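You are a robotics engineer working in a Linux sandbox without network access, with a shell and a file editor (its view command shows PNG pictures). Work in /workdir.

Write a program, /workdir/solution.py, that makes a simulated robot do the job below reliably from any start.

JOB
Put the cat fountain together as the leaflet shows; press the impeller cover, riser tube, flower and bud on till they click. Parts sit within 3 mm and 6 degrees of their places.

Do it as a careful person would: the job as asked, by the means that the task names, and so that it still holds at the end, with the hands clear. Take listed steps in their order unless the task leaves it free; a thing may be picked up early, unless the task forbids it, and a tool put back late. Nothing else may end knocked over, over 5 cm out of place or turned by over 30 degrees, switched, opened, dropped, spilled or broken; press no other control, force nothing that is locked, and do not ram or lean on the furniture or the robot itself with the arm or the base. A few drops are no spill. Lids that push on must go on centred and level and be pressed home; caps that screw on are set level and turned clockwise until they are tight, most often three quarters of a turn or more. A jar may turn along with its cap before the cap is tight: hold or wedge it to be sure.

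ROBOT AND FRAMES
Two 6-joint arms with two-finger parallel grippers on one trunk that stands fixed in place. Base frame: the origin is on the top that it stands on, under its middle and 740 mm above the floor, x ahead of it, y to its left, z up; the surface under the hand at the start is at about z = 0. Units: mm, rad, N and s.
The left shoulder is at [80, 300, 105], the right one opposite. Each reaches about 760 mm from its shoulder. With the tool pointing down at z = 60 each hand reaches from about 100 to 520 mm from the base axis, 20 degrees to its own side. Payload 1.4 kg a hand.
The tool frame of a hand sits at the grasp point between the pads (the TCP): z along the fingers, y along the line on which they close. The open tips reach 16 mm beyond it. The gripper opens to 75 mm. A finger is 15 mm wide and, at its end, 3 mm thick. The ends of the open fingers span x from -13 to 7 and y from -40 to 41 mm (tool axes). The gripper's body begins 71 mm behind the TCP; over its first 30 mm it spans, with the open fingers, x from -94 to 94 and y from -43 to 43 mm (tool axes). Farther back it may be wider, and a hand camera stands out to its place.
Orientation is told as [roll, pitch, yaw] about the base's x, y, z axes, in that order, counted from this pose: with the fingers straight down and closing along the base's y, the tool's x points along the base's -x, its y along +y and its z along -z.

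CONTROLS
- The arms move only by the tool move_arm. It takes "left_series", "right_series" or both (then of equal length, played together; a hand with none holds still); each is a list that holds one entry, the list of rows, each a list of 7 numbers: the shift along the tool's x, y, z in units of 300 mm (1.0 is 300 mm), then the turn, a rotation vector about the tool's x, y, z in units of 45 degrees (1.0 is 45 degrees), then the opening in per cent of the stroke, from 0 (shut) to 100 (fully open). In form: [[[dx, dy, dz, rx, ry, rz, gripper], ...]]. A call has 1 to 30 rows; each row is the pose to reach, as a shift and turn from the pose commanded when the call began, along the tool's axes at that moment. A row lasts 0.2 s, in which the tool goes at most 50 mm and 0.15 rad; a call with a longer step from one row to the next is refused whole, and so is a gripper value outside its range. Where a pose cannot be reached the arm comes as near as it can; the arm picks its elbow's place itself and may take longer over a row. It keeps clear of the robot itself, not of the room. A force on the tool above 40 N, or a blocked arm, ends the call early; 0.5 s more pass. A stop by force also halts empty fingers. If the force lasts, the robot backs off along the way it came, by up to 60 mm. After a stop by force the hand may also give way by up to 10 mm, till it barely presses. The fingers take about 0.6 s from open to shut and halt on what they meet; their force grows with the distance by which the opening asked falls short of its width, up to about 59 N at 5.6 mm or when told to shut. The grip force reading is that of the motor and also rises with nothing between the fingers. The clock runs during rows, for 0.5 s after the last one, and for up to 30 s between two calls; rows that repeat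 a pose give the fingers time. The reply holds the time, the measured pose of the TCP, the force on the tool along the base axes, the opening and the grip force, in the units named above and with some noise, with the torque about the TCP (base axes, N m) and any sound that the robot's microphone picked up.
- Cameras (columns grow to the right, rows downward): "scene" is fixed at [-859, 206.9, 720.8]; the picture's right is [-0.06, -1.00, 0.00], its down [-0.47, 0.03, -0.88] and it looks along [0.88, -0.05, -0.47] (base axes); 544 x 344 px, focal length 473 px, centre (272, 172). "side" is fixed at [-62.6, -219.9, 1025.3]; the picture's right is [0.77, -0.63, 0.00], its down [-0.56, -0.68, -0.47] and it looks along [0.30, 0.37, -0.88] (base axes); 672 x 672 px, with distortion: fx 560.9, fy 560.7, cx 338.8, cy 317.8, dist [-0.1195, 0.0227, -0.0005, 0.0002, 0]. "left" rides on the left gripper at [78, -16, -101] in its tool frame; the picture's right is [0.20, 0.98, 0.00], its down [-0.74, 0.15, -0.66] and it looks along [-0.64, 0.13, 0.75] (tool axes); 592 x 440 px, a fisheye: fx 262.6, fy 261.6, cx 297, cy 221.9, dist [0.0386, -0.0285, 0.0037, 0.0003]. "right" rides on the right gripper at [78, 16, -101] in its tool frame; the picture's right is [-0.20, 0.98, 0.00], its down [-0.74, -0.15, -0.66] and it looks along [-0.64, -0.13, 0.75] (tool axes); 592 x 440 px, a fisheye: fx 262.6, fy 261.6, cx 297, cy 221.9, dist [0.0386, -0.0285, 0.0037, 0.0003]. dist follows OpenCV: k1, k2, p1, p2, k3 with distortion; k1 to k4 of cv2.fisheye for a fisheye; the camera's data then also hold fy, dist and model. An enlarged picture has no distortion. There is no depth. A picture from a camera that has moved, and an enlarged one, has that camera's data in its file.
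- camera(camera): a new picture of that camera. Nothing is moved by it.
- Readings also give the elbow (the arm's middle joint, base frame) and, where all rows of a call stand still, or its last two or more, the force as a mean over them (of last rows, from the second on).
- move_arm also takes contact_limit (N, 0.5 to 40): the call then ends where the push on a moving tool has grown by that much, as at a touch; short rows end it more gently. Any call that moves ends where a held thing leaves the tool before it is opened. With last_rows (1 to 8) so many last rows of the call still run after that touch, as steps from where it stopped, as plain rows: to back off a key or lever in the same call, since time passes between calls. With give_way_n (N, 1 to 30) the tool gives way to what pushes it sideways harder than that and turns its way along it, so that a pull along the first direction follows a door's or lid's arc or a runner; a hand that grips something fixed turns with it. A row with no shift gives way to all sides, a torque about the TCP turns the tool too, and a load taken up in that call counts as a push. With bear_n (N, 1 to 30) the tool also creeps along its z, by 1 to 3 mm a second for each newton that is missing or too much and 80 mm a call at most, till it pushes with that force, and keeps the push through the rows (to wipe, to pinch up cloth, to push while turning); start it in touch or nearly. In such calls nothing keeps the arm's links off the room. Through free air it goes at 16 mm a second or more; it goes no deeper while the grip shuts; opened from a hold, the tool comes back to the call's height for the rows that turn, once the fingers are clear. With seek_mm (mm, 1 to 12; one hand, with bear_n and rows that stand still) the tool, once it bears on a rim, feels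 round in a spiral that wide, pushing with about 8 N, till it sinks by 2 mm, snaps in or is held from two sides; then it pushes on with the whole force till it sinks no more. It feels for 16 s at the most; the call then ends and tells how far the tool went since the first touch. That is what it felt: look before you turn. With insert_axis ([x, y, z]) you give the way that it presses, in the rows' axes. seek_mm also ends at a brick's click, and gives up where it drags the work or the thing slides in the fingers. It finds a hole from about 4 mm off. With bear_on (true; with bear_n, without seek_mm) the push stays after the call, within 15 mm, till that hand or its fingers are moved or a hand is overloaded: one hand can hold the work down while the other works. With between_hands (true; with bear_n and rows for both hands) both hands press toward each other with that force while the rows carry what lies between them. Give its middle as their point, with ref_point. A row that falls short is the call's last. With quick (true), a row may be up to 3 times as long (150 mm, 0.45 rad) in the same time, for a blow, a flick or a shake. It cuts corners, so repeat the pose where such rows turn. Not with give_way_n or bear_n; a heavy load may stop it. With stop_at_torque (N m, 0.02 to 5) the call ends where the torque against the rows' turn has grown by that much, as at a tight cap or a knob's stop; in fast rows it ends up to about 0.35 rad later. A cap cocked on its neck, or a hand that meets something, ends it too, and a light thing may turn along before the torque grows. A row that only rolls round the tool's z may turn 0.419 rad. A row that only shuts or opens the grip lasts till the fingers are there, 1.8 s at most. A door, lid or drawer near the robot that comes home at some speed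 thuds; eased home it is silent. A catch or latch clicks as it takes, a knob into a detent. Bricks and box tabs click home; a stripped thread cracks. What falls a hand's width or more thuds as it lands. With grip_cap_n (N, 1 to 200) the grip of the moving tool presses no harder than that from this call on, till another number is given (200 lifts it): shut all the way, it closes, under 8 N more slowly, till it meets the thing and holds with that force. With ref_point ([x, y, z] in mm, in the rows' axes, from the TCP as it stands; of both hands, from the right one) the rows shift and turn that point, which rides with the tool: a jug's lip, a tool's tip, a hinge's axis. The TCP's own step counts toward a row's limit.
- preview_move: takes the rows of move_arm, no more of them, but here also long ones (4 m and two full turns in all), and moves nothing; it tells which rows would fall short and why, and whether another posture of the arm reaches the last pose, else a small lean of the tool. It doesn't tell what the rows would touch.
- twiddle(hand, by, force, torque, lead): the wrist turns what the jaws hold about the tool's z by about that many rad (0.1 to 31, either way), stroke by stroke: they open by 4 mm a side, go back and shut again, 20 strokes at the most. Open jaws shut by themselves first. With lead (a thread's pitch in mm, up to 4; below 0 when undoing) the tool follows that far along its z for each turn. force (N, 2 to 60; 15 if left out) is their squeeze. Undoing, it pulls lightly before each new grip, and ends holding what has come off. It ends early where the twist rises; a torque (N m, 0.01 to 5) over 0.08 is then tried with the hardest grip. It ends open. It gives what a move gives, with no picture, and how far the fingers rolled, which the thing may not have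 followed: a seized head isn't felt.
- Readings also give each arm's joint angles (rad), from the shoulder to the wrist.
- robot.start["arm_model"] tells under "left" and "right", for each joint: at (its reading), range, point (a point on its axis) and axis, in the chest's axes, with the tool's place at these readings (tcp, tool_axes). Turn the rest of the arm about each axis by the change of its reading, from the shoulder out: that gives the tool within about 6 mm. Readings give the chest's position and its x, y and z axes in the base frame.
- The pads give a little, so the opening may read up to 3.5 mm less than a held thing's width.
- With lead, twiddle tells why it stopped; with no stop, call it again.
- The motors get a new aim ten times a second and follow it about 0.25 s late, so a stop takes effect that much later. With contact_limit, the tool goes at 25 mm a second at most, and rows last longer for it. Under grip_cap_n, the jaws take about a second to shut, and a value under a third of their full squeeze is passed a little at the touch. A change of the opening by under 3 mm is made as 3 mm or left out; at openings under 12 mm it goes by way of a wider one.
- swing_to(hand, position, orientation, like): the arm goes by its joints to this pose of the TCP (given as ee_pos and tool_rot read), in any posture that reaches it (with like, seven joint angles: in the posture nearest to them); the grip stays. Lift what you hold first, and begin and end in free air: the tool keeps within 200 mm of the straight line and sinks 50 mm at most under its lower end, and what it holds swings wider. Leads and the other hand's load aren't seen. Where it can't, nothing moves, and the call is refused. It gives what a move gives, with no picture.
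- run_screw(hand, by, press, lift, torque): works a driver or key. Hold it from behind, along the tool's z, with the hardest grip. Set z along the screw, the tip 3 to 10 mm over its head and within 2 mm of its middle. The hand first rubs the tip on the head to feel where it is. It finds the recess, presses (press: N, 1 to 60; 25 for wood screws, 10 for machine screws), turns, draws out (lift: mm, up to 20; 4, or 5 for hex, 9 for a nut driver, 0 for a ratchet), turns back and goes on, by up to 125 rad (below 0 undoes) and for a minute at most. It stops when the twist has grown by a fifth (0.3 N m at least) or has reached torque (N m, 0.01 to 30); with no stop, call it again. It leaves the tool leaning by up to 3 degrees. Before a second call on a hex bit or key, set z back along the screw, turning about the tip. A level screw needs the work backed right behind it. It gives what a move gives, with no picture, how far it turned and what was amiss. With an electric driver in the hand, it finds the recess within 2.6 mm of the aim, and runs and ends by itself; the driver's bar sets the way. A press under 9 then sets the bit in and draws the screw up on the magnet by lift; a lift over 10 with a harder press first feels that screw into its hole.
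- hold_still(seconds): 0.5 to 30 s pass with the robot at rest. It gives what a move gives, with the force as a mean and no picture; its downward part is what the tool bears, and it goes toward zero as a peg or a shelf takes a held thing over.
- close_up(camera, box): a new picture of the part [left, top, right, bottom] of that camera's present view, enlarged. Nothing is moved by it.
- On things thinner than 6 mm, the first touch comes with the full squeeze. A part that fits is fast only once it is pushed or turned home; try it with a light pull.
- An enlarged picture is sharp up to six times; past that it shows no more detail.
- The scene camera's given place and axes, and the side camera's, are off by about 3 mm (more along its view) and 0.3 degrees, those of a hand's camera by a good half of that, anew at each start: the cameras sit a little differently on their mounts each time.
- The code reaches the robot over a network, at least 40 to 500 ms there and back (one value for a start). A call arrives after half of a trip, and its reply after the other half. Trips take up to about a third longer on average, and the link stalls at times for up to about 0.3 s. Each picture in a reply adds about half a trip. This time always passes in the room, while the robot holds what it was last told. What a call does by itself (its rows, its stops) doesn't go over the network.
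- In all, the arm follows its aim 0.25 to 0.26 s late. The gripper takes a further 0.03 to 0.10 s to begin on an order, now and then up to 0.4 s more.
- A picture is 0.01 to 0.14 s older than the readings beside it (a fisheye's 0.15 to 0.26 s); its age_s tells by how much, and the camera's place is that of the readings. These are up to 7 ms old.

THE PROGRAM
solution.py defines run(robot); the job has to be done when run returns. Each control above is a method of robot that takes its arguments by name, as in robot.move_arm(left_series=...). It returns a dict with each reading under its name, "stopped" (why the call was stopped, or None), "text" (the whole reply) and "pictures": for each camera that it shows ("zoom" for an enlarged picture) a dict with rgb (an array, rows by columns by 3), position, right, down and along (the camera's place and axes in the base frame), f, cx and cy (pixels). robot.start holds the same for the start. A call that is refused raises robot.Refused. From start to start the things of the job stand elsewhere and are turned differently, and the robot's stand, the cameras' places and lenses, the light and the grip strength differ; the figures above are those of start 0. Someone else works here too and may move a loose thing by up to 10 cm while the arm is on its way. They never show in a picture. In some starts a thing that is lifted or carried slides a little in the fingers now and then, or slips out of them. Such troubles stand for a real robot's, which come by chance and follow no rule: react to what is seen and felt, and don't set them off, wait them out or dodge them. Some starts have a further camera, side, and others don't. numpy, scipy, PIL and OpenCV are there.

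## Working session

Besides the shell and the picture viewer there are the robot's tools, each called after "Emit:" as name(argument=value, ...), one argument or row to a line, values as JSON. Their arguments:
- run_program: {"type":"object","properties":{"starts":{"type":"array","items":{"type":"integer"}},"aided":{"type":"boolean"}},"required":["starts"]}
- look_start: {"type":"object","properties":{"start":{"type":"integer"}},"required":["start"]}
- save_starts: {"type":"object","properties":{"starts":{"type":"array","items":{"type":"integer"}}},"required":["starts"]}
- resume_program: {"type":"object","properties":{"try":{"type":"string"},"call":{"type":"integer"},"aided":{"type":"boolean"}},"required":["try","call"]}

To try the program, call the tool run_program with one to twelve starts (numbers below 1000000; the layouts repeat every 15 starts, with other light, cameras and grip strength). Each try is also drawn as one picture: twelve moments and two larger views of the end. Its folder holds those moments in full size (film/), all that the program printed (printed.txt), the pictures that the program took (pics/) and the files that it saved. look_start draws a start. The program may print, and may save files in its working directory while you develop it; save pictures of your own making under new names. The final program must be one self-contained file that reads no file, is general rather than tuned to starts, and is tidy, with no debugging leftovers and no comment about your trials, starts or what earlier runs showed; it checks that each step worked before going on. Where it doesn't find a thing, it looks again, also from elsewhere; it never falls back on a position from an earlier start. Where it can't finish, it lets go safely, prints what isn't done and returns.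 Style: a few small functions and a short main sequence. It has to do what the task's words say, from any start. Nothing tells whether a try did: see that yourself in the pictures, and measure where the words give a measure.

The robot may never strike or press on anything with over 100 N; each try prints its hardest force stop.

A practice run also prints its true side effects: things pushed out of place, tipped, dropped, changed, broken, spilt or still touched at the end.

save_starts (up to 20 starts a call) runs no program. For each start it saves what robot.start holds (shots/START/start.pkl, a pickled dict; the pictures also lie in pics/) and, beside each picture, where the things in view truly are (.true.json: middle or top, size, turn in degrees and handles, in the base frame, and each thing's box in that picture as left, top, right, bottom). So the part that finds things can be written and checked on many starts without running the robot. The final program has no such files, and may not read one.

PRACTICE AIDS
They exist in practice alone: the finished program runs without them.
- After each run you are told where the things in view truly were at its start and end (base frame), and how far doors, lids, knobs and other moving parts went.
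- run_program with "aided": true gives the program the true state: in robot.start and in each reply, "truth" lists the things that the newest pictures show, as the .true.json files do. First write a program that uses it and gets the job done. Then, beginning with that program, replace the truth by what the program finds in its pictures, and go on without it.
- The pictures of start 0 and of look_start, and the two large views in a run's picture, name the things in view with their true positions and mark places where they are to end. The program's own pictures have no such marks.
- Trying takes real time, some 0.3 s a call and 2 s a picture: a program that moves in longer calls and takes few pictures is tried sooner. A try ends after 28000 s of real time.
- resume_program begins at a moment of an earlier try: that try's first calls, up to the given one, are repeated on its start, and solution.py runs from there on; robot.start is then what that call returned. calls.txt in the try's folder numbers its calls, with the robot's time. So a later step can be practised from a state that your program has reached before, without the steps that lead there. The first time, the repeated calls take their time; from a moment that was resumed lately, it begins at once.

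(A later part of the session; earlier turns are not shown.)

```bash
cd /workdir && cat src/g_act.py
```

```text
# ---------------------------------------------------------------- the work

SURE = 0.42                                            # share of its edges that shows where a part truly is
SEARCH = [(0, 0), (0, 0), (1.2, 0), (-1.2, 0), (0, 1.2), (0, -1.2)]


class Job:
    """The two arms and what they know of the things on the table."""

    def __init__(self, robot):
        self.arms = [Arm(robot, name) for name in ('left', 'right')]
        self.things = [Part('trunk', place(), TRUNK)] + [Part('foot', arm.foot, FOOT) for arm in self.arms]
        self.basin, self.seated, self.lost, self.table = Part('basin', place()), [], None, None
        for arm, arm.other in (self.arms, self.arms[::-1]):
            arm.swing(arm.q + [0, -0.15, -0.05, 0, 0, 0])
            self.park(arm, [PARK * arm.mirror])

    def loose(self, kind=None):
        return [thing for thing in self.things if thing.kind in LOOKS and kind in (None, thing.kind) and thing not in self.seated]

    def park(self, arm, path=None):
        if abs(arm.q - PARK * arm.mirror).max() > 0.05:
            arm.follow(path or sum(route(arm, arm.hand(arm.links(PARK * arm.mirror)), self.things), []))
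        balls = arm.hand_balls(75)
        arm.parked = np.vstack([np.c_[apply(arm.hand(), balls[:, :3]), balls[:, 3]], arm.arm_balls(arm.q)])

    def tour(self, arm):
        """Pictures from all round the table."""
        views, arm.grip = [], 75
        for q in SURVEY:
            arm.follow([q * arm.mirror])
            views.append(arm.look())
        self.park(arm, [PARK * arm.mirror])
        arm.wood = wood_tint(views)
        return views

    def missing(self, thing, views):
        """Whether the views show the thing's place without it."""
        inside = self.seated if thing is self.basin else []
        twin, others = thing.joined(inside), [other for other in self.things if other not in (thing, *inside)]
        if thing.kind == 'leaflet' or sum(len(edges_in(view, twin, [twin] + others)[0]) for view in views) < 0.1 * len(thing.outline[0]):
            return False
        return fit(twin, views, others, *twin.doubt(3)) < SURE

    def survey(self):
        """Looks the table over, and finds what is not known yet or no longer where it was."""
        views, first = [view for arm in self.arms if not arm.load for view in self.tour(arm)], self.table is None
        if first:
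            calibrate(self.arms, views)
        chart = Chart(views)
        self.table = chart.spots() if first else self.table
        for thing in self.loose():
            held = thing in [arm.load for arm in self.arms]
            if thing is self.lost or not held and self.missing(thing, best_views(thing, views, self.things, 3)):
                self.things.remove(thing)
        self.lost = None
        if self.basin not in self.things:
            whole = find(self.basin.joined(self.seated), chart, [t for t in self.things if t not in self.seated], inside=self.seated)
            if not whole:
                raise Trouble('the basin is not to be seen')
            self.things.append(self.basin)
            self.shift_fountain(whole.pose @ inv(self.basin.pose))
            note('found', 'basin', twist(whole.pose))
        for kind in LOOKS:
            for _ in range(1 + (kind == 'filter') - sum(thing.kind == kind for thing in self.things)):
                self.things += filter(None, [find(Part(kind, place()), chart, self.things, (0,) + (() if first else TIPPED.get(kind, ())))])
                note('found', kind, self.things[-1].kind == kind and np.r_[self.things[-1].middle(), lean_of(self.things[-1].pose)])

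    def shift_fountain(self, move):
        for part in (self.basin, *self.seated):
            part.pose = move @ part.pose

    def travel(self, arm, goal):
        """Goes over everything to above the goal, sees that nothing there has been moved, and goes down to it."""
        self.park(arm.other)
        over, down = route(arm, goal, self.things)
        arm.follow(over)
        view = arm.look()
        for thing in self.loose():
            if thing is not arm.load and norm((thing.pose - goal)[:2, 3]) < thing.radius + 120 and self.missing(thing, [view]):
                self.expect(arm, thing, 4)
        arm.follow(down or [arm.q])

    def locate(self, arm, part, far, lean=0.4):
        """Measures the part's pose anew, if it shows. What is put together moves as one."""
        twin = part.at(place(*part.pose[:3, 3], yaw_of(part.pose)) if lean_of(part.pose) < 2 else part.pose)
        view = arm.look(part.middle(), part.radius + 3 * far)
        if fit(twin, [view], [thing for thing in self.things if thing is not part], *twin.doubt(far, lean)) < SURE:
            return False
        if part in (self.basin, *self.seated):
            self.shift_fountain(twin.pose @ inv(part.pose) if part is self.basin else pose(twin.middle() - part.middle()))
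        part.pose = twin.pose
        return True

    def expect(self, arm, part, far):
        """Measures the part's pose anew; it has to be about where it was."""
        if not self.locate(arm, part, far):
            self.lost = self.basin if part in self.seated else part
            raise Trouble('the %s is not where it was' % part.kind)

    def drag(self, part, arm, hand, opening, entry, pull):
        planned, arm.grip = part.middle(), opening
        self.travel(arm, pose(entry + 15 * UP + 20 * unit(pull)) @ hand)
        for shift, far in (entry, 4), (0, 2):
            self.expect(arm, part, far)
            goal = pose(shift + part.middle() - planned) @ hand
            arm.follow(arm.line(goal, 2))
        note('drag from', (arm.hand() - goal)[:3, 3])
        arm.fingers(0, grip_cap_n=20)
        arm.follow(arm.line(pose(pull) @ goal, 4))
        note('dragged', arm.opening, (arm.hand() - pose(pull) @ goal)[:3, 3])
        part.pose = pose(pull) @ part.pose
        arm.fingers(opening)
        arm.follow(arm.line(pose(pull + 1.5 * entry) @ goal, 4))
        self.expect(arm, part, 8)

    def pick(self, part, grasp, hand):
        arm, planned = grasp.arm, part.pose

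        def goal():
            return (part.pose if part.kind in TURNS else unspun(part.pose, planned)) @ inv(planned) @ hand

        arm.grip = gap(grasp.width)
        self.travel(arm, hover(arm, hand, max(part.top() + 30 - hand[2, 3], 35)))
        self.expect(arm, part, 4)
        arm.follow(arm.line(place(z=2) @ goal(), 6))
        self.locate(arm, part, 1.5)
        arm.nudge(goal(), -8 * UP, 0.8)
        note('at', twist(inv(goal()) @ arm.hand())[:3])
        self.take(part, grasp)

    def take(self, part, grasp):
        """Shuts the fingers on the part and lifts it."""
        arm = grasp.arm
        arm.fingers(0, grip_cap_n=grasp.force)
        note('gripped', arm.opening)
        if not 0.6 * grasp.width < arm.opening < grasp.width + 6:
            raise Trouble('the fingers did not get hold of the %s' % part.kind)
        arm.load, arm.grasp, arm.held = part, grasp, gripped(inv(arm.hand()) @ part.pose, grasp)
        arm.follow(arm.line(hover(arm, arm.hand(), 30), 6))

    def check_load(self, arm):
        """Measures how the part lies in the fingers, if it shows."""
        part, before = arm.load, arm.held
        view = arm.look(part.middle(), part.radius + 8)
        if part.kind == 'sleeve':
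            view.pose = arm.hand() @ np.diag([1, arm.grasp.width / arm.opening, 1, 1]) @ inv(arm.hand()) @ view.pose
        fits = []
        for spread in (1.5, 1, 1.5, 0.5, 2.5, 2), (4, 1, 4, 2, 8, 8):
            if not fits or fits[0][0] < 0.65:
                twin = part.at(part.pose)
                fits.append((fit(twin, [view], [self.basin], spread, arm.hand() @ place(z=-8)), twin.pose))
        share, T = max(fits, key=lambda found: found[0])
        if share > SURE:
            part.pose, arm.held = T, inv(arm.hand()) @ T
        note('held', twist(arm.held @ inv(before)) * [1, 1, 1, 57, 57, 57])
        return share > SURE

    def let_go(self, arm, opening):
        arm.rest()
        arm.load = None
        arm.fingers(opening)

    def rise(self, arm, part):
        arm.follow(column(arm, arm.hand(), arm.hand_balls(arm.grip), part.top() + 15) or [arm.q])

    def sink(self, arm, goal, force, enough=-2.5):
        """Lowers the hand till the load meets something or is low enough. Returns how far above the goal it then is."""
        for _ in range(30):
            before = (arm.hand() - goal)[2, 3]
            if before < enough:
                break
            text = arm.follow(arm.line(place(z=max(before - 6, enough - 2)) @ goal, 1.6), force)
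            note('  sink', (arm.hand() - goal)[:3, 3], np.array(arm.reply[arm.name + '_ft_force']), sounds(text))
            if before - (arm.hand() - goal)[2, 3] < 0.8:
                break
        return (arm.hand() - goal)[2, 3]

    def set_down(self, arm, spot):
        part, hand = arm.load, best_turn(arm.grasp, arm.load, spot, 30, self.things)[1]
        if hand is None:
            raise Trouble('there is no room to put the %s down' % part.kind)
        self.travel(arm, hover(arm, hand, 30))
        self.check_load(arm)
        spot = unspun(spot, hand @ arm.held)
        if lean_of(inv(hand) @ arm.holding(spot)) < 12 and arm.solve(arm.holding(place(z=4) @ spot)) is not None:
            hand = arm.holding(spot)
        arm.follow(arm.line(place(z=4) @ hand, 6))
        self.sink(arm, hand, 0.5)
        self.let_go(arm, gap(arm.grasp.width))
        self.rise(arm, part)
        part.pose = spot if lean_of(spot) > 25 else place(*part.pose[:2, 3], 0, yaw_of(part.pose))

    def lookout(self, arm, goal, host):
        """A pose near the goal from which the load does not hide its host."""
        balls, others = arm.hand_balls(arm.opening), [thing for thing in self.things if thing is not arm.load]
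        mouth = apply(host.pose, host.height * UP) + 12 * unit(grid((-1, 0, 1), (-1, 0, 1), [0])) + UP
        for shift in sorted(grid(*[np.arange(-150, 151, 15)] * 2, (18, 32)), key=norm) if host.kind == 'tube' else ():
            T = pose(shift) @ goal
            q, load = arm.solve(T), arm.load.at(T @ arm.held)
            if (q is not None and apply(inv(T), mouth)[:, 0].max() < 0 and in_sight([load], mouth, (T @ arm.mount)[:3, 3]).all()
                    and distance(others, load.points()).min() > 10 and crowding(arm, q, T, balls, others) < 4):
                return T
        return hover(arm, goal, 40)

    def thread(self, arm, mouth, depth):
        """Brings the load past a rim that it meets at this pose. Returns by how much it had to go aside.

        The sleeve is only set on its rim: the fingers squash it, and it drops home once it has sprung back.
        """
        part, bias = arm.load, np.zeros(3)
        twisted = 0.006 if part.kind in TURNS else 0.1
        for dx, dy in SEARCH:
            aside = pose(bias + (dx, dy, 0))
            goal, tip = arm.holding(aside @ mouth), arm.held[:3, 3]
            if part.kind == 'sleeve':
                arm.nudge(goal, tip, 0.25, spare=0.7)
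                note('  over', (part.pose - mouth)[:3, 3], lean_of(part.pose))
                return aside @ place(z=21)
            arm.nudge(goal, tip, 0.3, twisted, 3)
            for size in (0, 5, 9):
                before = (arm.hand() - goal)[2, 3] if size else -1
                arm.stir(goal, tip, size, twisted)
                note('  dip', dx, dy, size, (part.pose - mouth)[:3, 3], lean_of(part.pose), np.array(arm.reply[arm.name + '_ft_force']))
                if (arm.hand() - goal)[2, 3] < before - 0.7 and self.sink(arm, goal, 2, -depth) < -depth:
                    return aside
            if not self.check_load(arm):
                break
            ray, height = part.pose[:3, 3] - (arm.hand() @ arm.mount)[:3, 3], (part.pose - mouth)[2, 3]
            if height < -depth:
                return aside
            bias = ray / ray[2] * np.clip(height, -2, 2) / 2
            arm.follow(arm.line(arm.holding(place(z=max(height, 0) + 5) @ mouth), 2))
        raise Trouble('the %s does not go into its place' % part.kind)

    def press(self, arm, goal):
        """Presses ever harder till the part clicks."""
        for force in (14, 21, 27, 32):
            if not arm.clicked:
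                with contextlib.suppress(Trouble):
                    text = arm.follow(arm.line(place(z=(arm.hand() - goal)[2, 3] - 2) @ goal, 1.5), force)
                    note('  press', force, twist(inv(goal) @ arm.hand()) * [1, 1, 1, 57, 57, 57], np.array(arm.reply[arm.name + '_ft_force']), sounds(text))
        if not arm.clicked:
            raise Trouble('there was no click')

    def insert(self, arm, step, host):
        part = arm.load
        hand = best_turn(arm.grasp, part, host.pose @ pose(step.seat), step.gates[0] + 10, self.things)[1]
        if hand is None:
            raise Trouble('the %s arm does not reach the place of the %s' % (arm.name, part.kind))
        yaw = yaw_of(inv(host.pose) @ hand @ arm.held)

        def seat(height):
            return host.pose @ place(z=height) @ place(*step.seat, np.pi * round(yaw / np.pi) if part.kind in TURNS else yaw)

        self.travel(arm, self.lookout(arm, arm.holding(seat(step.gates[0])), host))
        if not self.check_load(arm) or lean_of(arm.grasp.pose @ arm.held) > 9:
            raise Trouble('the %s has shifted in the fingers' % part.kind)
        if part.kind in ('deck', 'dish'):
            self.locate(arm, self.basin, 3)
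        self.expect(arm, host, 4)
        arm.follow(arm.line(hover(arm, arm.holding(seat(step.gates[0])), 16), 12))
        arm.clicked = False
        for gate in step.gates:
            arm.follow(arm.line(arm.holding(seat(gate + 4)), 2))
            self.check_load(arm)
            if host.kind != 'tube':
                self.locate(arm, host, 0.7)
            aside = self.thread(arm, seat(gate), min(5, 0.6 * gate))
        if part.kind != 'sleeve':
            self.sink(arm, arm.holding(aside @ seat(0)), 2)
        if step.clicks:
            self.press(arm, arm.holding(aside @ seat(0)))
        self.let_go(arm, gap(arm.grasp.width))
        if not self.sits(arm, part, seat(0)) and not step.clicks:
            self.take_back(arm, part)
            raise Trouble('the %s did not sit in its place' % part.kind)
        self.seated.append(part)
        self.rise(arm, part)

    def sits(self, arm, part, seat):
        """Whether the part shows at its seat."""
        part.pose = seat if part.kind == 'sleeve' else part.pose
        found = self.locate(arm, part, 2, 1.5)
        off = inv(seat) @ part.pose
        note('off', twist(off) * [1, 1, 1, 57, 57, 57])
        return found and norm(off[:3, 3]) < 4 and lean_of(off) < 4 and (part.kind not in TURNS or abs(yaw_of(off)) < 0.07)

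    def take_back(self, arm, part):
        """Grips the part again where it was let go; a sleeve that has tipped lies wider and lower."""
        if part.kind == 'sleeve':
            arm.fingers(75)
            arm.follow(arm.line(place(z=-9) @ arm.hand(), 2))
        part.pose = arm.hand() @ arm.held
        self.take(part, arm.grasp)

    def fit_part(self, step):
        for far in [thing for thing in self.loose() if thing.kind in HOLDS]:
            way = plan_drag(self.arms, far, self.things)
            if way:
                note('== drag', far.kind, way[0].name, lean_of(way[1]), way[4])
                self.drag(far, *way)
        part = next(iter(self.loose(step.kind)), None)
        host = next(thing for thing in (self.basin, *self.seated) if thing.kind == step.host)
        if not part:
            raise Trouble('the %s is not to be seen' % step.kind)
        if host.kind == 'tube':
            host.pose = unspun(host.pose, self.basin.pose)
        for _ in range(6):
            if lean_of(part.pose) > 25:
                grasp, hand, stop = plan_righting(self.arms, part, self.things, self.table)
            else:
                grasp, hand, stop = plan_carry(self.arms, part, host.pose @ pose(step.seat), step.gates[0] + 20, self.things, self.table)
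            note('==', part.kind, grasp.arm.name, lean_of(grasp.pose), stop is not None and stop[:2, 3])
            self.pick(part, grasp, hand)
            if stop is None:
                return self.insert(grasp.arm, step, host)
            self.set_down(grasp.arm, stop)
        raise Trouble('the %s does not come within reach of its place' % part.kind)

    def recover(self):
        """Draws the hands back, looks the table over and puts down what is still held."""
        for arm in self.arms:
            if not arm.load and not arm.grip:
                arm.fingers(min(arm.opening + 18, 75))
            self.park(arm)
            arm.swing(arm.q)
        self.survey()
        for arm in self.arms:
            for spot in free_spots(arm.load, self.things, self.table, np.array([300, 100 * arm.side, 0])) if arm.load else ():
                if best_turn(arm.grasp, arm.load, spot, 30, self.things)[0] < 15:
                    return self.set_down(arm, spot)


def unspun(T, like):
    """The pose turned about its own z till it is most like the other."""
    return T @ place(yaw=-yaw_of(inv(like) @ T))


def gripped(held, grasp):
    """Where a part comes to lie in the hand as the fingers centre it."""
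    held = pose(turn=np.arcsin(held[1, 2]) * unit(np.cross([0, 1, 0], held[:3, 2]))) @ held
    held[1, 3] = inv(grasp.pose)[1, 3]
    return held


def sounds(text):
    return [line for line in text.split('\n') if not line.startswith(('left', 'right', 'chest', 'time', 'head pan'))]


def note(*words):
    pass
```

```bash
cd /workdir && cat src/d_see.py src/f_find.py; cat sol_dev.py harness.py; cat sm.sh lg.sh build.sh
```

```text
# ---------------------------------------------------------------- measuring

def edges_in(view, part, parts):
    """The part's edge points that the view shows, and their directions, in the part's frame."""
    points, along, facing = part.outline
    sight = unit(apply(inv(part.pose), view.pose[:3, 3]) - points)
    keep = np.flatnonzero(abs((facing * sight).sum(1)) <= np.where(facing[:, 2] > 0, 0.04, 0.066 * norm(sight[:, :2], axis=1)))
    keep = keep[view.shows(apply(part.pose, points[keep]))]
    keep = keep[in_sight(parts, apply(part.pose, points[keep]), view.pose[:3, 3])]
    return points[keep], (along + np.cross(facing, sight))[keep]


def trace(view, part, parts, reach):
    """Seeks up to reach mm across each of the part's edges for the four strongest steps in colour.

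    Returns how each edge point moves with the part's pose, the steps' offsets (mm) and weights, and a pixel's size.
    """
    points, along = edges_in(view, part, parts)
    spots = view.project(apply(part.pose, points))
    along = unit(view.project(apply(part.pose, points + 0.01 * along)) - spots)
    across = along[:, ::-1] * [1, -1]
    slope = np.stack([((view.project(apply(part.pose, points + 0.01 * e)) - spots) * across).sum(1) for e in np.eye(3)], 1)
    pixel, slope = 0.01 / norm(slope, axis=1), unit(slope)
    step = np.maximum(reach / 30 / pixel, 0.4)[:, None]
    image = view.tones(0.6 * max(np.median([*step.flat, 1]), 1.2))
    line = spots[:, None] + (step * np.arange(-32, 33))[..., None] * across[:, None]
    colour = sum(sample(image, line + k * (np.maximum(step, 1) * along)[:, None]) for k in (-1.5, 0, 1.5)) / 3
    change = norm(colour[:, 2:] - colour[:, :-2], axis=2)
    before, here, after = change[:, :-2], change[:, 1:-1], change[:, 2:]
    offset = (np.arange(-30, 31) + 0.5 * (after - before) / np.maximum(2 * here - before - after, 1e-6)) * step
    weight = here ** 2 / (here ** 2 + 0.2 ** 2) * (here > before) * (here >= after) * (abs(offset) < reach / pixel[:, None] + 2)
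    best = np.argsort(-weight, axis=1)[:, :4]
    return (np.c_[slope, np.cross(points, slope)], np.take_along_axis(offset, best, 1) * pixel[:, None],
            np.take_along_axis(weight, best, 1), pixel)


def likeness(part, view, parts, moves, blur):
    """For each of the moves of the part (twists in its frame), how well the view's edges run along its own."""
    points, along = edges_in(view, part, parts)
    points, along = points[::1 + len(points) // 250], along[::1 + len(points) // 250]
    turns = Rotation.from_rotvec(moves[:, 3:]).as_matrix().transpose(0, 2, 1)
    spots, ahead = (view.project(apply(part.pose, p @ turns + moves[:, None, :3])) for p in (points, points + 0.01 * along))
    size = max(blur * view.lens['f'] / norm(part.middle() - view.pose[:3, 3]), 0.7)
    grain = sample(cv2.GaussianBlur(view.grain(), (0, 0), size), spots) * size
    return ((grain @ [1, -1j]) * (unit(ahead - spots) @ [1, 1j]) ** 2).real.sum(1)


def fit(part, views, parts, spread, frame=None):
    """Moves the part till its edges lie on those in the views. Returns the share of them that is found there.

    spread tells how far it may be off: mm along and degrees about the axes of frame (its own, if none is given).
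    """
    start, rng, parts = part.pose, np.random.default_rng(0), [part] + [p for p in parts if p is not part]
    F = np.eye(4) if frame is None else inv(start) @ frame
    basis = np.array([twist(F @ pose(*(1e-4 * e).reshape(2, 3)) @ inv(F)) * 1e4
                      for e in np.diag(np.r_[spread[:3], np.radians(spread[3:])])]).T
    doubt, best = max(*spread[:3], np.radians(max(spread[3:5])) * part.radius), np.zeros((1, 6))
    for share in (1, 0.3, 0.1)[:2 + (doubt > 2.5)]:
        tries = np.vstack([best, (best + share * rng.normal(size=(1 + int(2000 / len(views) / len(best)), *best.shape))).reshape(-1, 6)])
        score = sum(likeness(part, view, parts, tries @ basis.T, max(doubt * share / 3, 0.25)) for view in views)
        best = tries[np.argsort(score.max() * (tries ** 2).sum(1) / 100 - score)[:10]]
    x = best[0]
    part.pose = start @ pose(*(basis @ x).reshape(2, 3))
    for reach in (2.5, 1):
        slope, offset, weight, pixel = (np.concatenate(v) for v in zip(*(trace(v, part, parts, reach) for v in views)))
        if len(pixel) < 12:
            part.pose = start
            return 0
        slope = slope @ np.array([twist(inv(part.pose) @ start @ pose(*(basis @ (x + 1e-4 * e)).reshape(2, 3))) for e in np.eye(6)]).T * 1e4
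        offset, width = offset + (slope @ x)[:, None], np.hypot(reach / 12, 0.6 * pixel)
        for blur in (4, 4, 3, 3, 2, 2, 2, 2, 3):
            share = weight / (1 + ((offset - (slope @ x)[:, None]) / (blur * width[:, None])) ** 2) ** 2
            target, trust = offset[np.arange(len(share)), share.argmax(1)], share.max(1) / width ** 2 / 6
            x = np.linalg.solve(slope.T * trust @ slope + np.eye(6), slope.T @ (trust * target))
        part.pose = start @ pose(*(basis @ x).reshape(2, 3))
    return share.max(1).mean()


def matches(views):
    """Features that two views share: the two views' numbers and the two rays, for each."""
    sift, features, found = cv2.SIFT_create(1200, contrastThreshold=0.02), [], []
    for view in views:
        keys, codes = sift.detectAndCompute(cv2.cvtColor(view.rgb, cv2.COLOR_RGB2GRAY), None)
        ways = rays(view.lens, np.array([key.pt for key in keys]) - 0.25)
        keep = view.shows(apply(view.pose, ways))
        features.append((ways[keep], np.sqrt(codes / codes.sum(1, keepdims=True))[keep]))
    for (i, (u, a)), (j, (v, b)) in itertools.combinations(enumerate(features), 2):
        if min(len(u), len(v)) < 8:
            continue
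        alike = a @ b.T
        other, (second, first) = alike.argmax(1), 1 - np.sort(alike, 1)[:, -2:].T
        v = v[other]
        skew = np.cross(u @ views[i].pose[:3, :3].T, v @ views[j].pose[:3, :3].T) @ unit((views[i].pose - views[j].pose)[:3, 3])
        good = (first < 0.6 * second) & (alike.argmax(0)[other] == np.arange(len(u))) & (abs(skew) < 0.2)
        found += [(i, j, p, q) for p, q in zip(u[good], v[good])]
    return [np.array(column) for column in zip(*found)]


def calibrate(arms, views):
    """Finds the arms' errors: those with which the rays to shared features meet."""
    i, j, u, v = matches(views)
    crowd = 1 + np.bincount(i * len(views) + j)[i * len(views) + j] / 15

    def misses(x):
        for arm, sizes in zip(arms, x.reshape(2, -1)):
            arm.correct(sizes)
        for view in views:
            view.pose = view.arm.hand(view.links) @ view.arm.mount
        C = np.array([view.pose for view in views])
        p, q, base = np.einsum('nab,nb->na', C[i, :3, :3], u), np.einsum('nab,nb->na', C[j, :3, :3], v), (C[i] - C[j])[:, :3, 3]
        return (np.cross(p, q) * base).sum(1) / np.hypot(norm(np.cross(base, p), axis=1), norm(np.cross(base, q), axis=1))

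    x = np.zeros(36)
    for scale in np.r_[np.geomspace(0.08, 0.002, 22), [0.002] * 4]:
        miss = misses(x)
        slope = np.array([misses(x + 1e-4 * e) - miss for e in np.eye(36)]) * 1e4
        trust = 1 / (1 + (miss / scale) ** 2) ** 2 / scale ** 2 / crowd
        x -= np.linalg.solve(slope * trust @ slope.T + np.eye(36), slope @ (trust * miss) + x)
    return int((abs(misses(x)) < 0.003).sum())


# ---------------------------------------------------------------- finding

# The logarithms of red to green, green to blue and green, less those of the table's wood.
WOOD, PALE, BLACK, BLUE, GREEN, YELLOW, SKY = range(7)
PALETTE = np.array([(0, 0, 0), (-0.22, -0.31, 0.35), (-0.22, -0.32, -0.75), (-0.68, -0.72, -0.1), (-0.58, 0.55, 0),
                    (-0.04, 0.75, 0.5), (-0.42, -0.4, 0.5)])
LOOKS = {'basin': (88, PALE), 'dish': (10, PALE, SKY, BLACK), 'deck': (3, PALE, SKY), 'tube': (50, GREEN), 'stand': (3, SKY),
         'pump': (17, BLACK), 'filter': (10, BLACK), 'flower': (17, PALE), 'sleeve': (17, BLUE), 'cover': (10, PALE),
         'bud': (10, YELLOW), 'impeller': (17, PALE), 'leaflet': (3, PALE)}     # the height at which each shows best; its colours


def tint(rgb):
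    return np.log(rgb + 6.0) @ [[1, 0, 0], [-1, 1, 1], [0, -1, 0]]


def wood_tint(views):
    points = grid(np.arange(100, 500, 15), np.arange(-400, 400, 15), [0])
    tints = np.vstack([tint(sample(view.rgb, view.project(points[view.shows(points)]))) for view in views])
    return np.median(tints[tints[:, :2].sum(1) > 0.45], axis=0)


class Chart:
    """A map of the table: which colours the views show at each spot, at any height."""

    def __init__(self, views, low=(-120, -900), high=(930, 900), cell=3):
        self.views, self.cell, self.layers = views, cell, {}
        self.area = np.dstack(np.meshgrid(*(np.arange(a, b, cell) for a, b in zip(low, high)), [0.0], indexing='ij'))
        scale = np.array([1, 0.7, 0.15])
        self.colours = [cdist((tint(view.rgb).reshape(-1, 3) - view.arm.wood) * scale, PALETTE * scale).argmin(1)
                        .reshape(view.rgb.shape[:2]) for view in views]
        wood = cv2.morphologyEx(np.uint8(self.layer(3)[..., WOOD] > 0.5), cv2.MORPH_OPEN, np.ones((7, 7)))
        border = max(cv2.findContours(wood, cv2.RETR_EXTERNAL, cv2.CHAIN_APPROX_SIMPLE)[0], key=cv2.contourArea)
        self.table = stamp(0 * wood, border[:, 0, ::-1])

    def layer(self, z):
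        if z not in self.layers:
            points = self.area.reshape(-1, 3) + z * UP
            votes = np.zeros((len(points), len(PALETTE)), np.float32)
            for view, colours in zip(self.views, self.colours):
                shown = np.flatnonzero(view.shows(points))
                column, row = np.rint(view.project(points[shown])).astype(int).T
                votes[shown, colours[row, column]] += (norm(points[shown] - view.pose[:3, 3], axis=1) / 400) ** -3
            self.layers[z] = (votes / (votes.sum(1, keepdims=True) + 0.2)).reshape(*self.area.shape[:2], -1)
        return self.layers[z]

    def spots(self):
        """Points before the robot that lie well within the table's edges."""
        inner = cv2.distanceTransform(self.table, cv2.DIST_L2, 3) * self.cell > 125
        points = self.area[::8, ::8][inner[::8, ::8]]
        return points[(points[:, 0] > 110) & (points[:, 0] < 560) & (abs(points[:, 1]) < 510)]

    def guesses(self, part, z, colours, others, count):
        """The likeliest poses of a part that rests as this one does: its colour within its outline, bare wood around."""
        layer, taken = self.layer(z), np.zeros(self.area.shape[:2], np.uint8)
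        for thing in others:
            stamp(taken, (thing.points() - self.area[0, 0]) / self.cell)
        bare = np.maximum(np.minimum(layer[..., WOOD] * 3, 1), taken)
        filled = self.table * (1 - bare) * np.minimum(layer[..., colours].sum(2) * 3, 1)
        size, band = int(part.radius / self.cell) + 8, np.ones((2 * round(8 / self.cell) + 1,) * 2)
        turns = [0] if part.kind not in TURNS and abs(part.pose[2, 2]) > 0.99 else np.arange(0, np.pi, max(6 / part.radius, 0.05))
        scores = []
        for turn in turns:
            inside = stamp(np.zeros((2 * size + 1,) * 2, np.float32), apply(place(yaw=turn), part.points()) / self.cell + size)
            beside = cv2.dilate(inside, band) - inside
            scores.append(cv2.filter2D(filled, -1, inside / inside.sum()) ** 2 * cv2.filter2D(bare, -1, beside / beside.sum()) ** 3)
        score, turn = np.max(scores, 0), np.take(turns, np.argmax(scores, 0))
        for _ in range(count):
            best = np.unravel_index(score.argmax(), score.shape)
            yield score[best], place(*self.area[best], turn[best]) @ part.pose
            score[norm(self.area - self.area[best], axis=2) < part.radius] = -1


def stamp(image, points):
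    return cv2.fillConvexPoly(image, cv2.convexHull(np.int32(points[:, 1::-1] * 16)), 1, shift=4)


def best_views(part, views, things, count):
    def worth(view):
        return len(edges_in(view, part, [part] + things)[0]) / norm(part.middle() - view.pose[:3, 3]) ** 2

    return sorted(views, key=worth)[-count:]


def find(model, chart, things, angles=(0,), inside=()):
    """The model at the pose that the chart and its views show best, tipped by one of the angles, or None."""
    best, kind = (0.02, None), model.kind
    colours = list({colour for part in (model, *inside) for colour in LOOKS[part.kind][1:]})
    for angle in (90,) if kind == 'leaflet' else angles:
        rest = model.at(place(z=6 * (kind == 'tube' and not angle)) @ model.resting(angle))
        z = min(LOOKS[kind][0], 10 if angle else np.inf)
        for score, T in chart.guesses(rest, z, colours, things, 4):
            if score * 0.7 < best[0]:
                break
            views, pivot = best_views(model.at(T), chart.views, things, 4), T @ inv(rest.pose)
            for turn in (0, np.pi)[:1 + (TURNS.get(kind) == 1 or kind in TIPPED and angle % 180 > 0)]:
                part = model.at(pivot @ place(yaw=turn) @ rest.pose)
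                share = fit(part, views, things, *part.doubt(5))
                if (share > SURE or kind == 'leaflet') and score * share ** 2 > best[0]:
                    best = score * share ** 2, part
    return best[1]
import sys
sys.path.insert(0,'/workdir')
from fountain import *
import harness as H, traceback
def run(robot):
    robot,job=H.begin(robot,open('/workdir/ck.txt').read().strip())
    if not job:
        job=Job(robot);job.survey()
    bad=0
    while len(job.seated)<len(STEPS):
        step=STEPS[len(job.seated)];H.save(job)
        try:job.fit_part(step)
        except Trouble as e:
            print('TROUBLE',e);bad+=1
            if bad>3:break
            try:job.recover()
            except Trouble as e:print('TROUBLE in recover',e);break
            continue
        t=H.tr(step.kind,job.seated[-1].middle())
        if t and t['tilt']>4:break
    print('END',len(job.seated))
"""dev harness: logging, checkpoints, overlays"""
import sys,os,pickle,time,traceback,cv2,numpy as np,dev,fountain as F
S={}
def note(*w): print(S['r'].n,*[round(float(x),2) if isinstance(x,(float,np.floating)) else x for x in w])
def tr(kind,near):
    ts=[t for n,ts in S['r'].truth.items() for t in ts if dev.NAMES.get(n)==kind]
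    return min(ts,key=lambda t:np.linalg.norm(near-t['centre'])) if ts else None
def patch():
    F.note=note;fit=F.fit
    def fit2(part,views,parts,spread,*a,**k):
        if views[0].lens.get('model')=='fisheye':
            q=fit(part,views,parts,spread,*a,**k)
            if spread[0]==3 and q<.5:note('  check',part.kind,q,len(views))
            return q
        b=part.pose;q=fit(part,views,parts,spread,*a,**k);t=tr(part.kind,part.middle())
        note('  fit',part.kind,q,'moved',F.twist(F.inv(b)@part.pose)*[1,1,1,57,57,57],*(('err',part.middle()-t['centre'],'true',t['centre'],t['tilt']) if t else ()))
        v=views[-1];pickle.dump(dict(n=S['r'].n,kind=part.kind,q=q,pose=part.pose,before=b,spread=spread,cam=v.pose,clear=np.packbits(v.clear),lens=dev.pack({'pictures':{0:v.lens}}),truth=t,held=spread[1]==1,hand=v.arm.hand(),others=[(p.kind,p.pose) for p in parts if p is not part and p.kind in F.SHAPES]),open('fits.pkl','ab'))
        cv2.imwrite('f%03d_%s.jpg'%(S['r'].n,part.kind),dev.overlay(views[-1],[part]+[p for p in parts if p is not part],only=[part],gamma=.7));return q
    F.fit=fit2
class P(pickle.Pickler):
    def persistent_id(s,o): return 'r' if o is S['r'] else None
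class U(pickle.Unpickler):
    def persistent_load(s,i): return S['r']
def save(job):
    with open('ck%03d.pkl'%S['r'].n,'wb') as f:P(f).dump((job,S['r'].n,S['r'].truth,dev.pack(S['r'].start)))
def begin(robot,ck=None):
    sys.stdout=open('out.txt','w',buffering=1);np.set_printoptions(precision=1);S['r']=r=dev.Logged(robot);patch()
    if robot.start['time_s']>0:
        C=[U(open('/workdir/runs/'+c,'rb')).load() for c in ck.split()]
        job,r.n,r.truth,st=C[0];r.start=dev.unpack(st)
        for p in job.things:
            if p.kind in F.SHAPES:p.__init__(p.kind,p.pose)
        return r,job
    return r,None
def truth_parts(r):
    return [F.Part(dev.NAMES[n],dev.tpose(t),F.LEAFLET if n=='leaflet' else None) for n,ts in r.truth.items() for t in ts]
#!/bin/bash
# one line per try: steps and troubles
for d in runs/$1*; do r=$(basename $d); echo -n "${r#*start}: "; ./lg.sh $r | grep -E "==|TROUBLE|END" | sed 's/ == / /; s/ False//; s/ left / L/; s/ right / R/; s/\.0//; s/ \[.*\]/>/; s/TROUBLE/!!/; s/stopped in row.*left the tool.*/DROP/; s/ the / /g' | tr '\n' ';'; echo; done
#!/bin/bash
sed 's/  */ /g; s/\.0\([],]\)/\1/g; s/\[ /[/g; s/,//g; s/\. / /g; s/ \[\]//; s/ \]/]/g; s/\([[ -]\)0\./\1./g' runs/$1/out.txt | awk -v a=${2:-0} -v b=${3:-99999} '$1+0>0{n=$1} n>=a && n<=b' | cut -c1-150
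#!/bin/bash
# joins src/*.py into fountain.py
cd /workdir && cat src/[a-z]_*.py > fountain.py
```

```bash
cd /workdir && ./sm.sh 029; cat so.py tt.py rp.py
```

```text
45: 46 drag flower L56>;!! flower is not where it was;105 drag flower L56>;!! flower is not where it was;164 drag flower L56>;!! flower is not where it was;223 drag flower L60>;!! flower is not where it was;END 0;
53: 46 drag sleeve L60>;!! sleeve is not where it was;107 drag sleeve L60>;!! sleeve is not where it was;156 drag sleeve L60>;!! sleeve is not where it was;205 drag sleeve L60>;!! sleeve is not where it was;END 0;
55: 46 drag flower L60>;!! flower is not where it was;105 drag flower L63>;!! stopped in row 2 (left hand): held thing Lthe tool; commanded pose is now measured one;160 drag flower L63>;!! Larm does not reach;213 pump L32;!! pump did not sit in its place;END 0;
57: 46 pump L18>;68 pump L6;104 impeller R12;139 cover L;!! cover is not where it was;!! there is no way to stand cover up;!! there is no way to stand cover up;!! there is no way to stand cover up;END 2;
59: 46 drag flower L56>;!! flower is not where it was;105 drag flower L56>;!! stopped in row 5 (left hand): held thing Lthe tool; commanded pose is now measured one;162 drag flower L56>;!! flower is not where it was;212 drag flower L56>;!! stopped in row 5 (left hand): held thing Lthe tool; commanded pose is now measured one;END 0;
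61: 46 pump L12;80 impeller L;117 cover L40>;138 cover L12;178 sleeve L18;!! stopped in row 8 (left hand): held thing Lthe tool; commanded pose is now measured one;!! sleeve is not to be seen;!! sleeve is not to be seen;!! sleeve is not to be seen;END 3;
63: 46 pump L;79 impeller L;113 cover L10;156 sleeve L;!! sleeve did not sit in its place;226 sleeve L;255 tube R18;298 deck L6;!! dish is not where it was;348 deck L6;!! dish is not where it was;398 deck L6;!! dish is not where it was;END 5;
67: 46 pump R24>;71 pump R6;110 impeller R6;143 cover R6;185 sleeve L6>;207 sleeve R6;!! deck is not where it was;257 sleeve R6;!! sleeve did not sit in its place;320 sleeve R;!! sleeve did not sit in its place;!! in recover stopped in row 7 (right hand): held thing Lthe tool; commanded pose is now measured one;END 3;
import sys,dev,numpy as np
L=dev.load(sys.argv[1]);a,b=map(int,sys.argv[2:4]);kind=sys.argv[4]
import glob
first=min(int(f.split('ck')[-1][:-4]) for f in glob.glob(f'runs/{sys.argv[1]}/ck*.pkl')) if L[0][2]['time_s']>0 else 0
for k,(n,kw,r) in enumerate(L,first):
    if a<=k<=b and n=='move_arm' and not isinstance(r,str):
        h='left' if 'left_series' in kw else 'right'
        t=[t for t in r.get('truth') or [] if dev.NAMES[t['name']]==kind]
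        print(k,'z%.1f'%r[h+'_ee_pos'][2],'op',r[h+'_opening'],'gf',r[h+'_grasp_force'],*[('%d %d %d t%d'%(*x['centre'],x['tilt']),x['size']) for x in t][:1])
# truth changes over a run: tt.py RUN a b kinds...
import sys,dev,glob,numpy as np
last={};L=dev.load(sys.argv[1]);a,b=map(int,sys.argv[2:4])
first=min(int(f.split('ck')[-1][:-4]) for f in glob.glob(f'runs/{sys.argv[1]}/ck*.pkl')) if L[0][2]['time_s']>0 else 0
for k,(n,kw,r) in enumerate(L,first):
    o=[]
    if isinstance(r,str):print(k,n,'REFUSED',r);continue
    x=[l for l in r.get('text','').split('\n') if l and not l.startswith(('left_','right_','chest','time','left joints','right joints'))]
    if n in('move_arm','swing_to') and x:o+=x
    for t in r.get('truth') or []:
        m=dev.NAMES[t['name']];s='%s %d %d %d y%d t%d'%(m,*t['centre'],t['yaw'],t['tilt'])
        if m in sys.argv[4:] and s not in last.get(m,[])[-1-(m=='filter'):]:o.append(s);last[m]=last.get(m,[])+[s]
    if o and a<=k<=b:print(k,*o,end=' | ')
print()
# replays a logged run from one of its checkpoints: job=at(run,n)
import dev,harness as H,glob,numpy as np
from fountain import *
import fountain as F
def at(run,n):
    R=dev.Replay(run);H.S['r']=R;job,_,R.truth,st=H.U(open(f'runs/{run}/ck{n:03d}.pkl','rb')).load()
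    first=min(int(f.split('ck')[-1][:-4]) for f in glob.glob(f'runs/{run}/ck*.pkl')) if R.start['time_s']>0 else 0
    R.n=n-first;R.start=dev.unpack(st);return job
```

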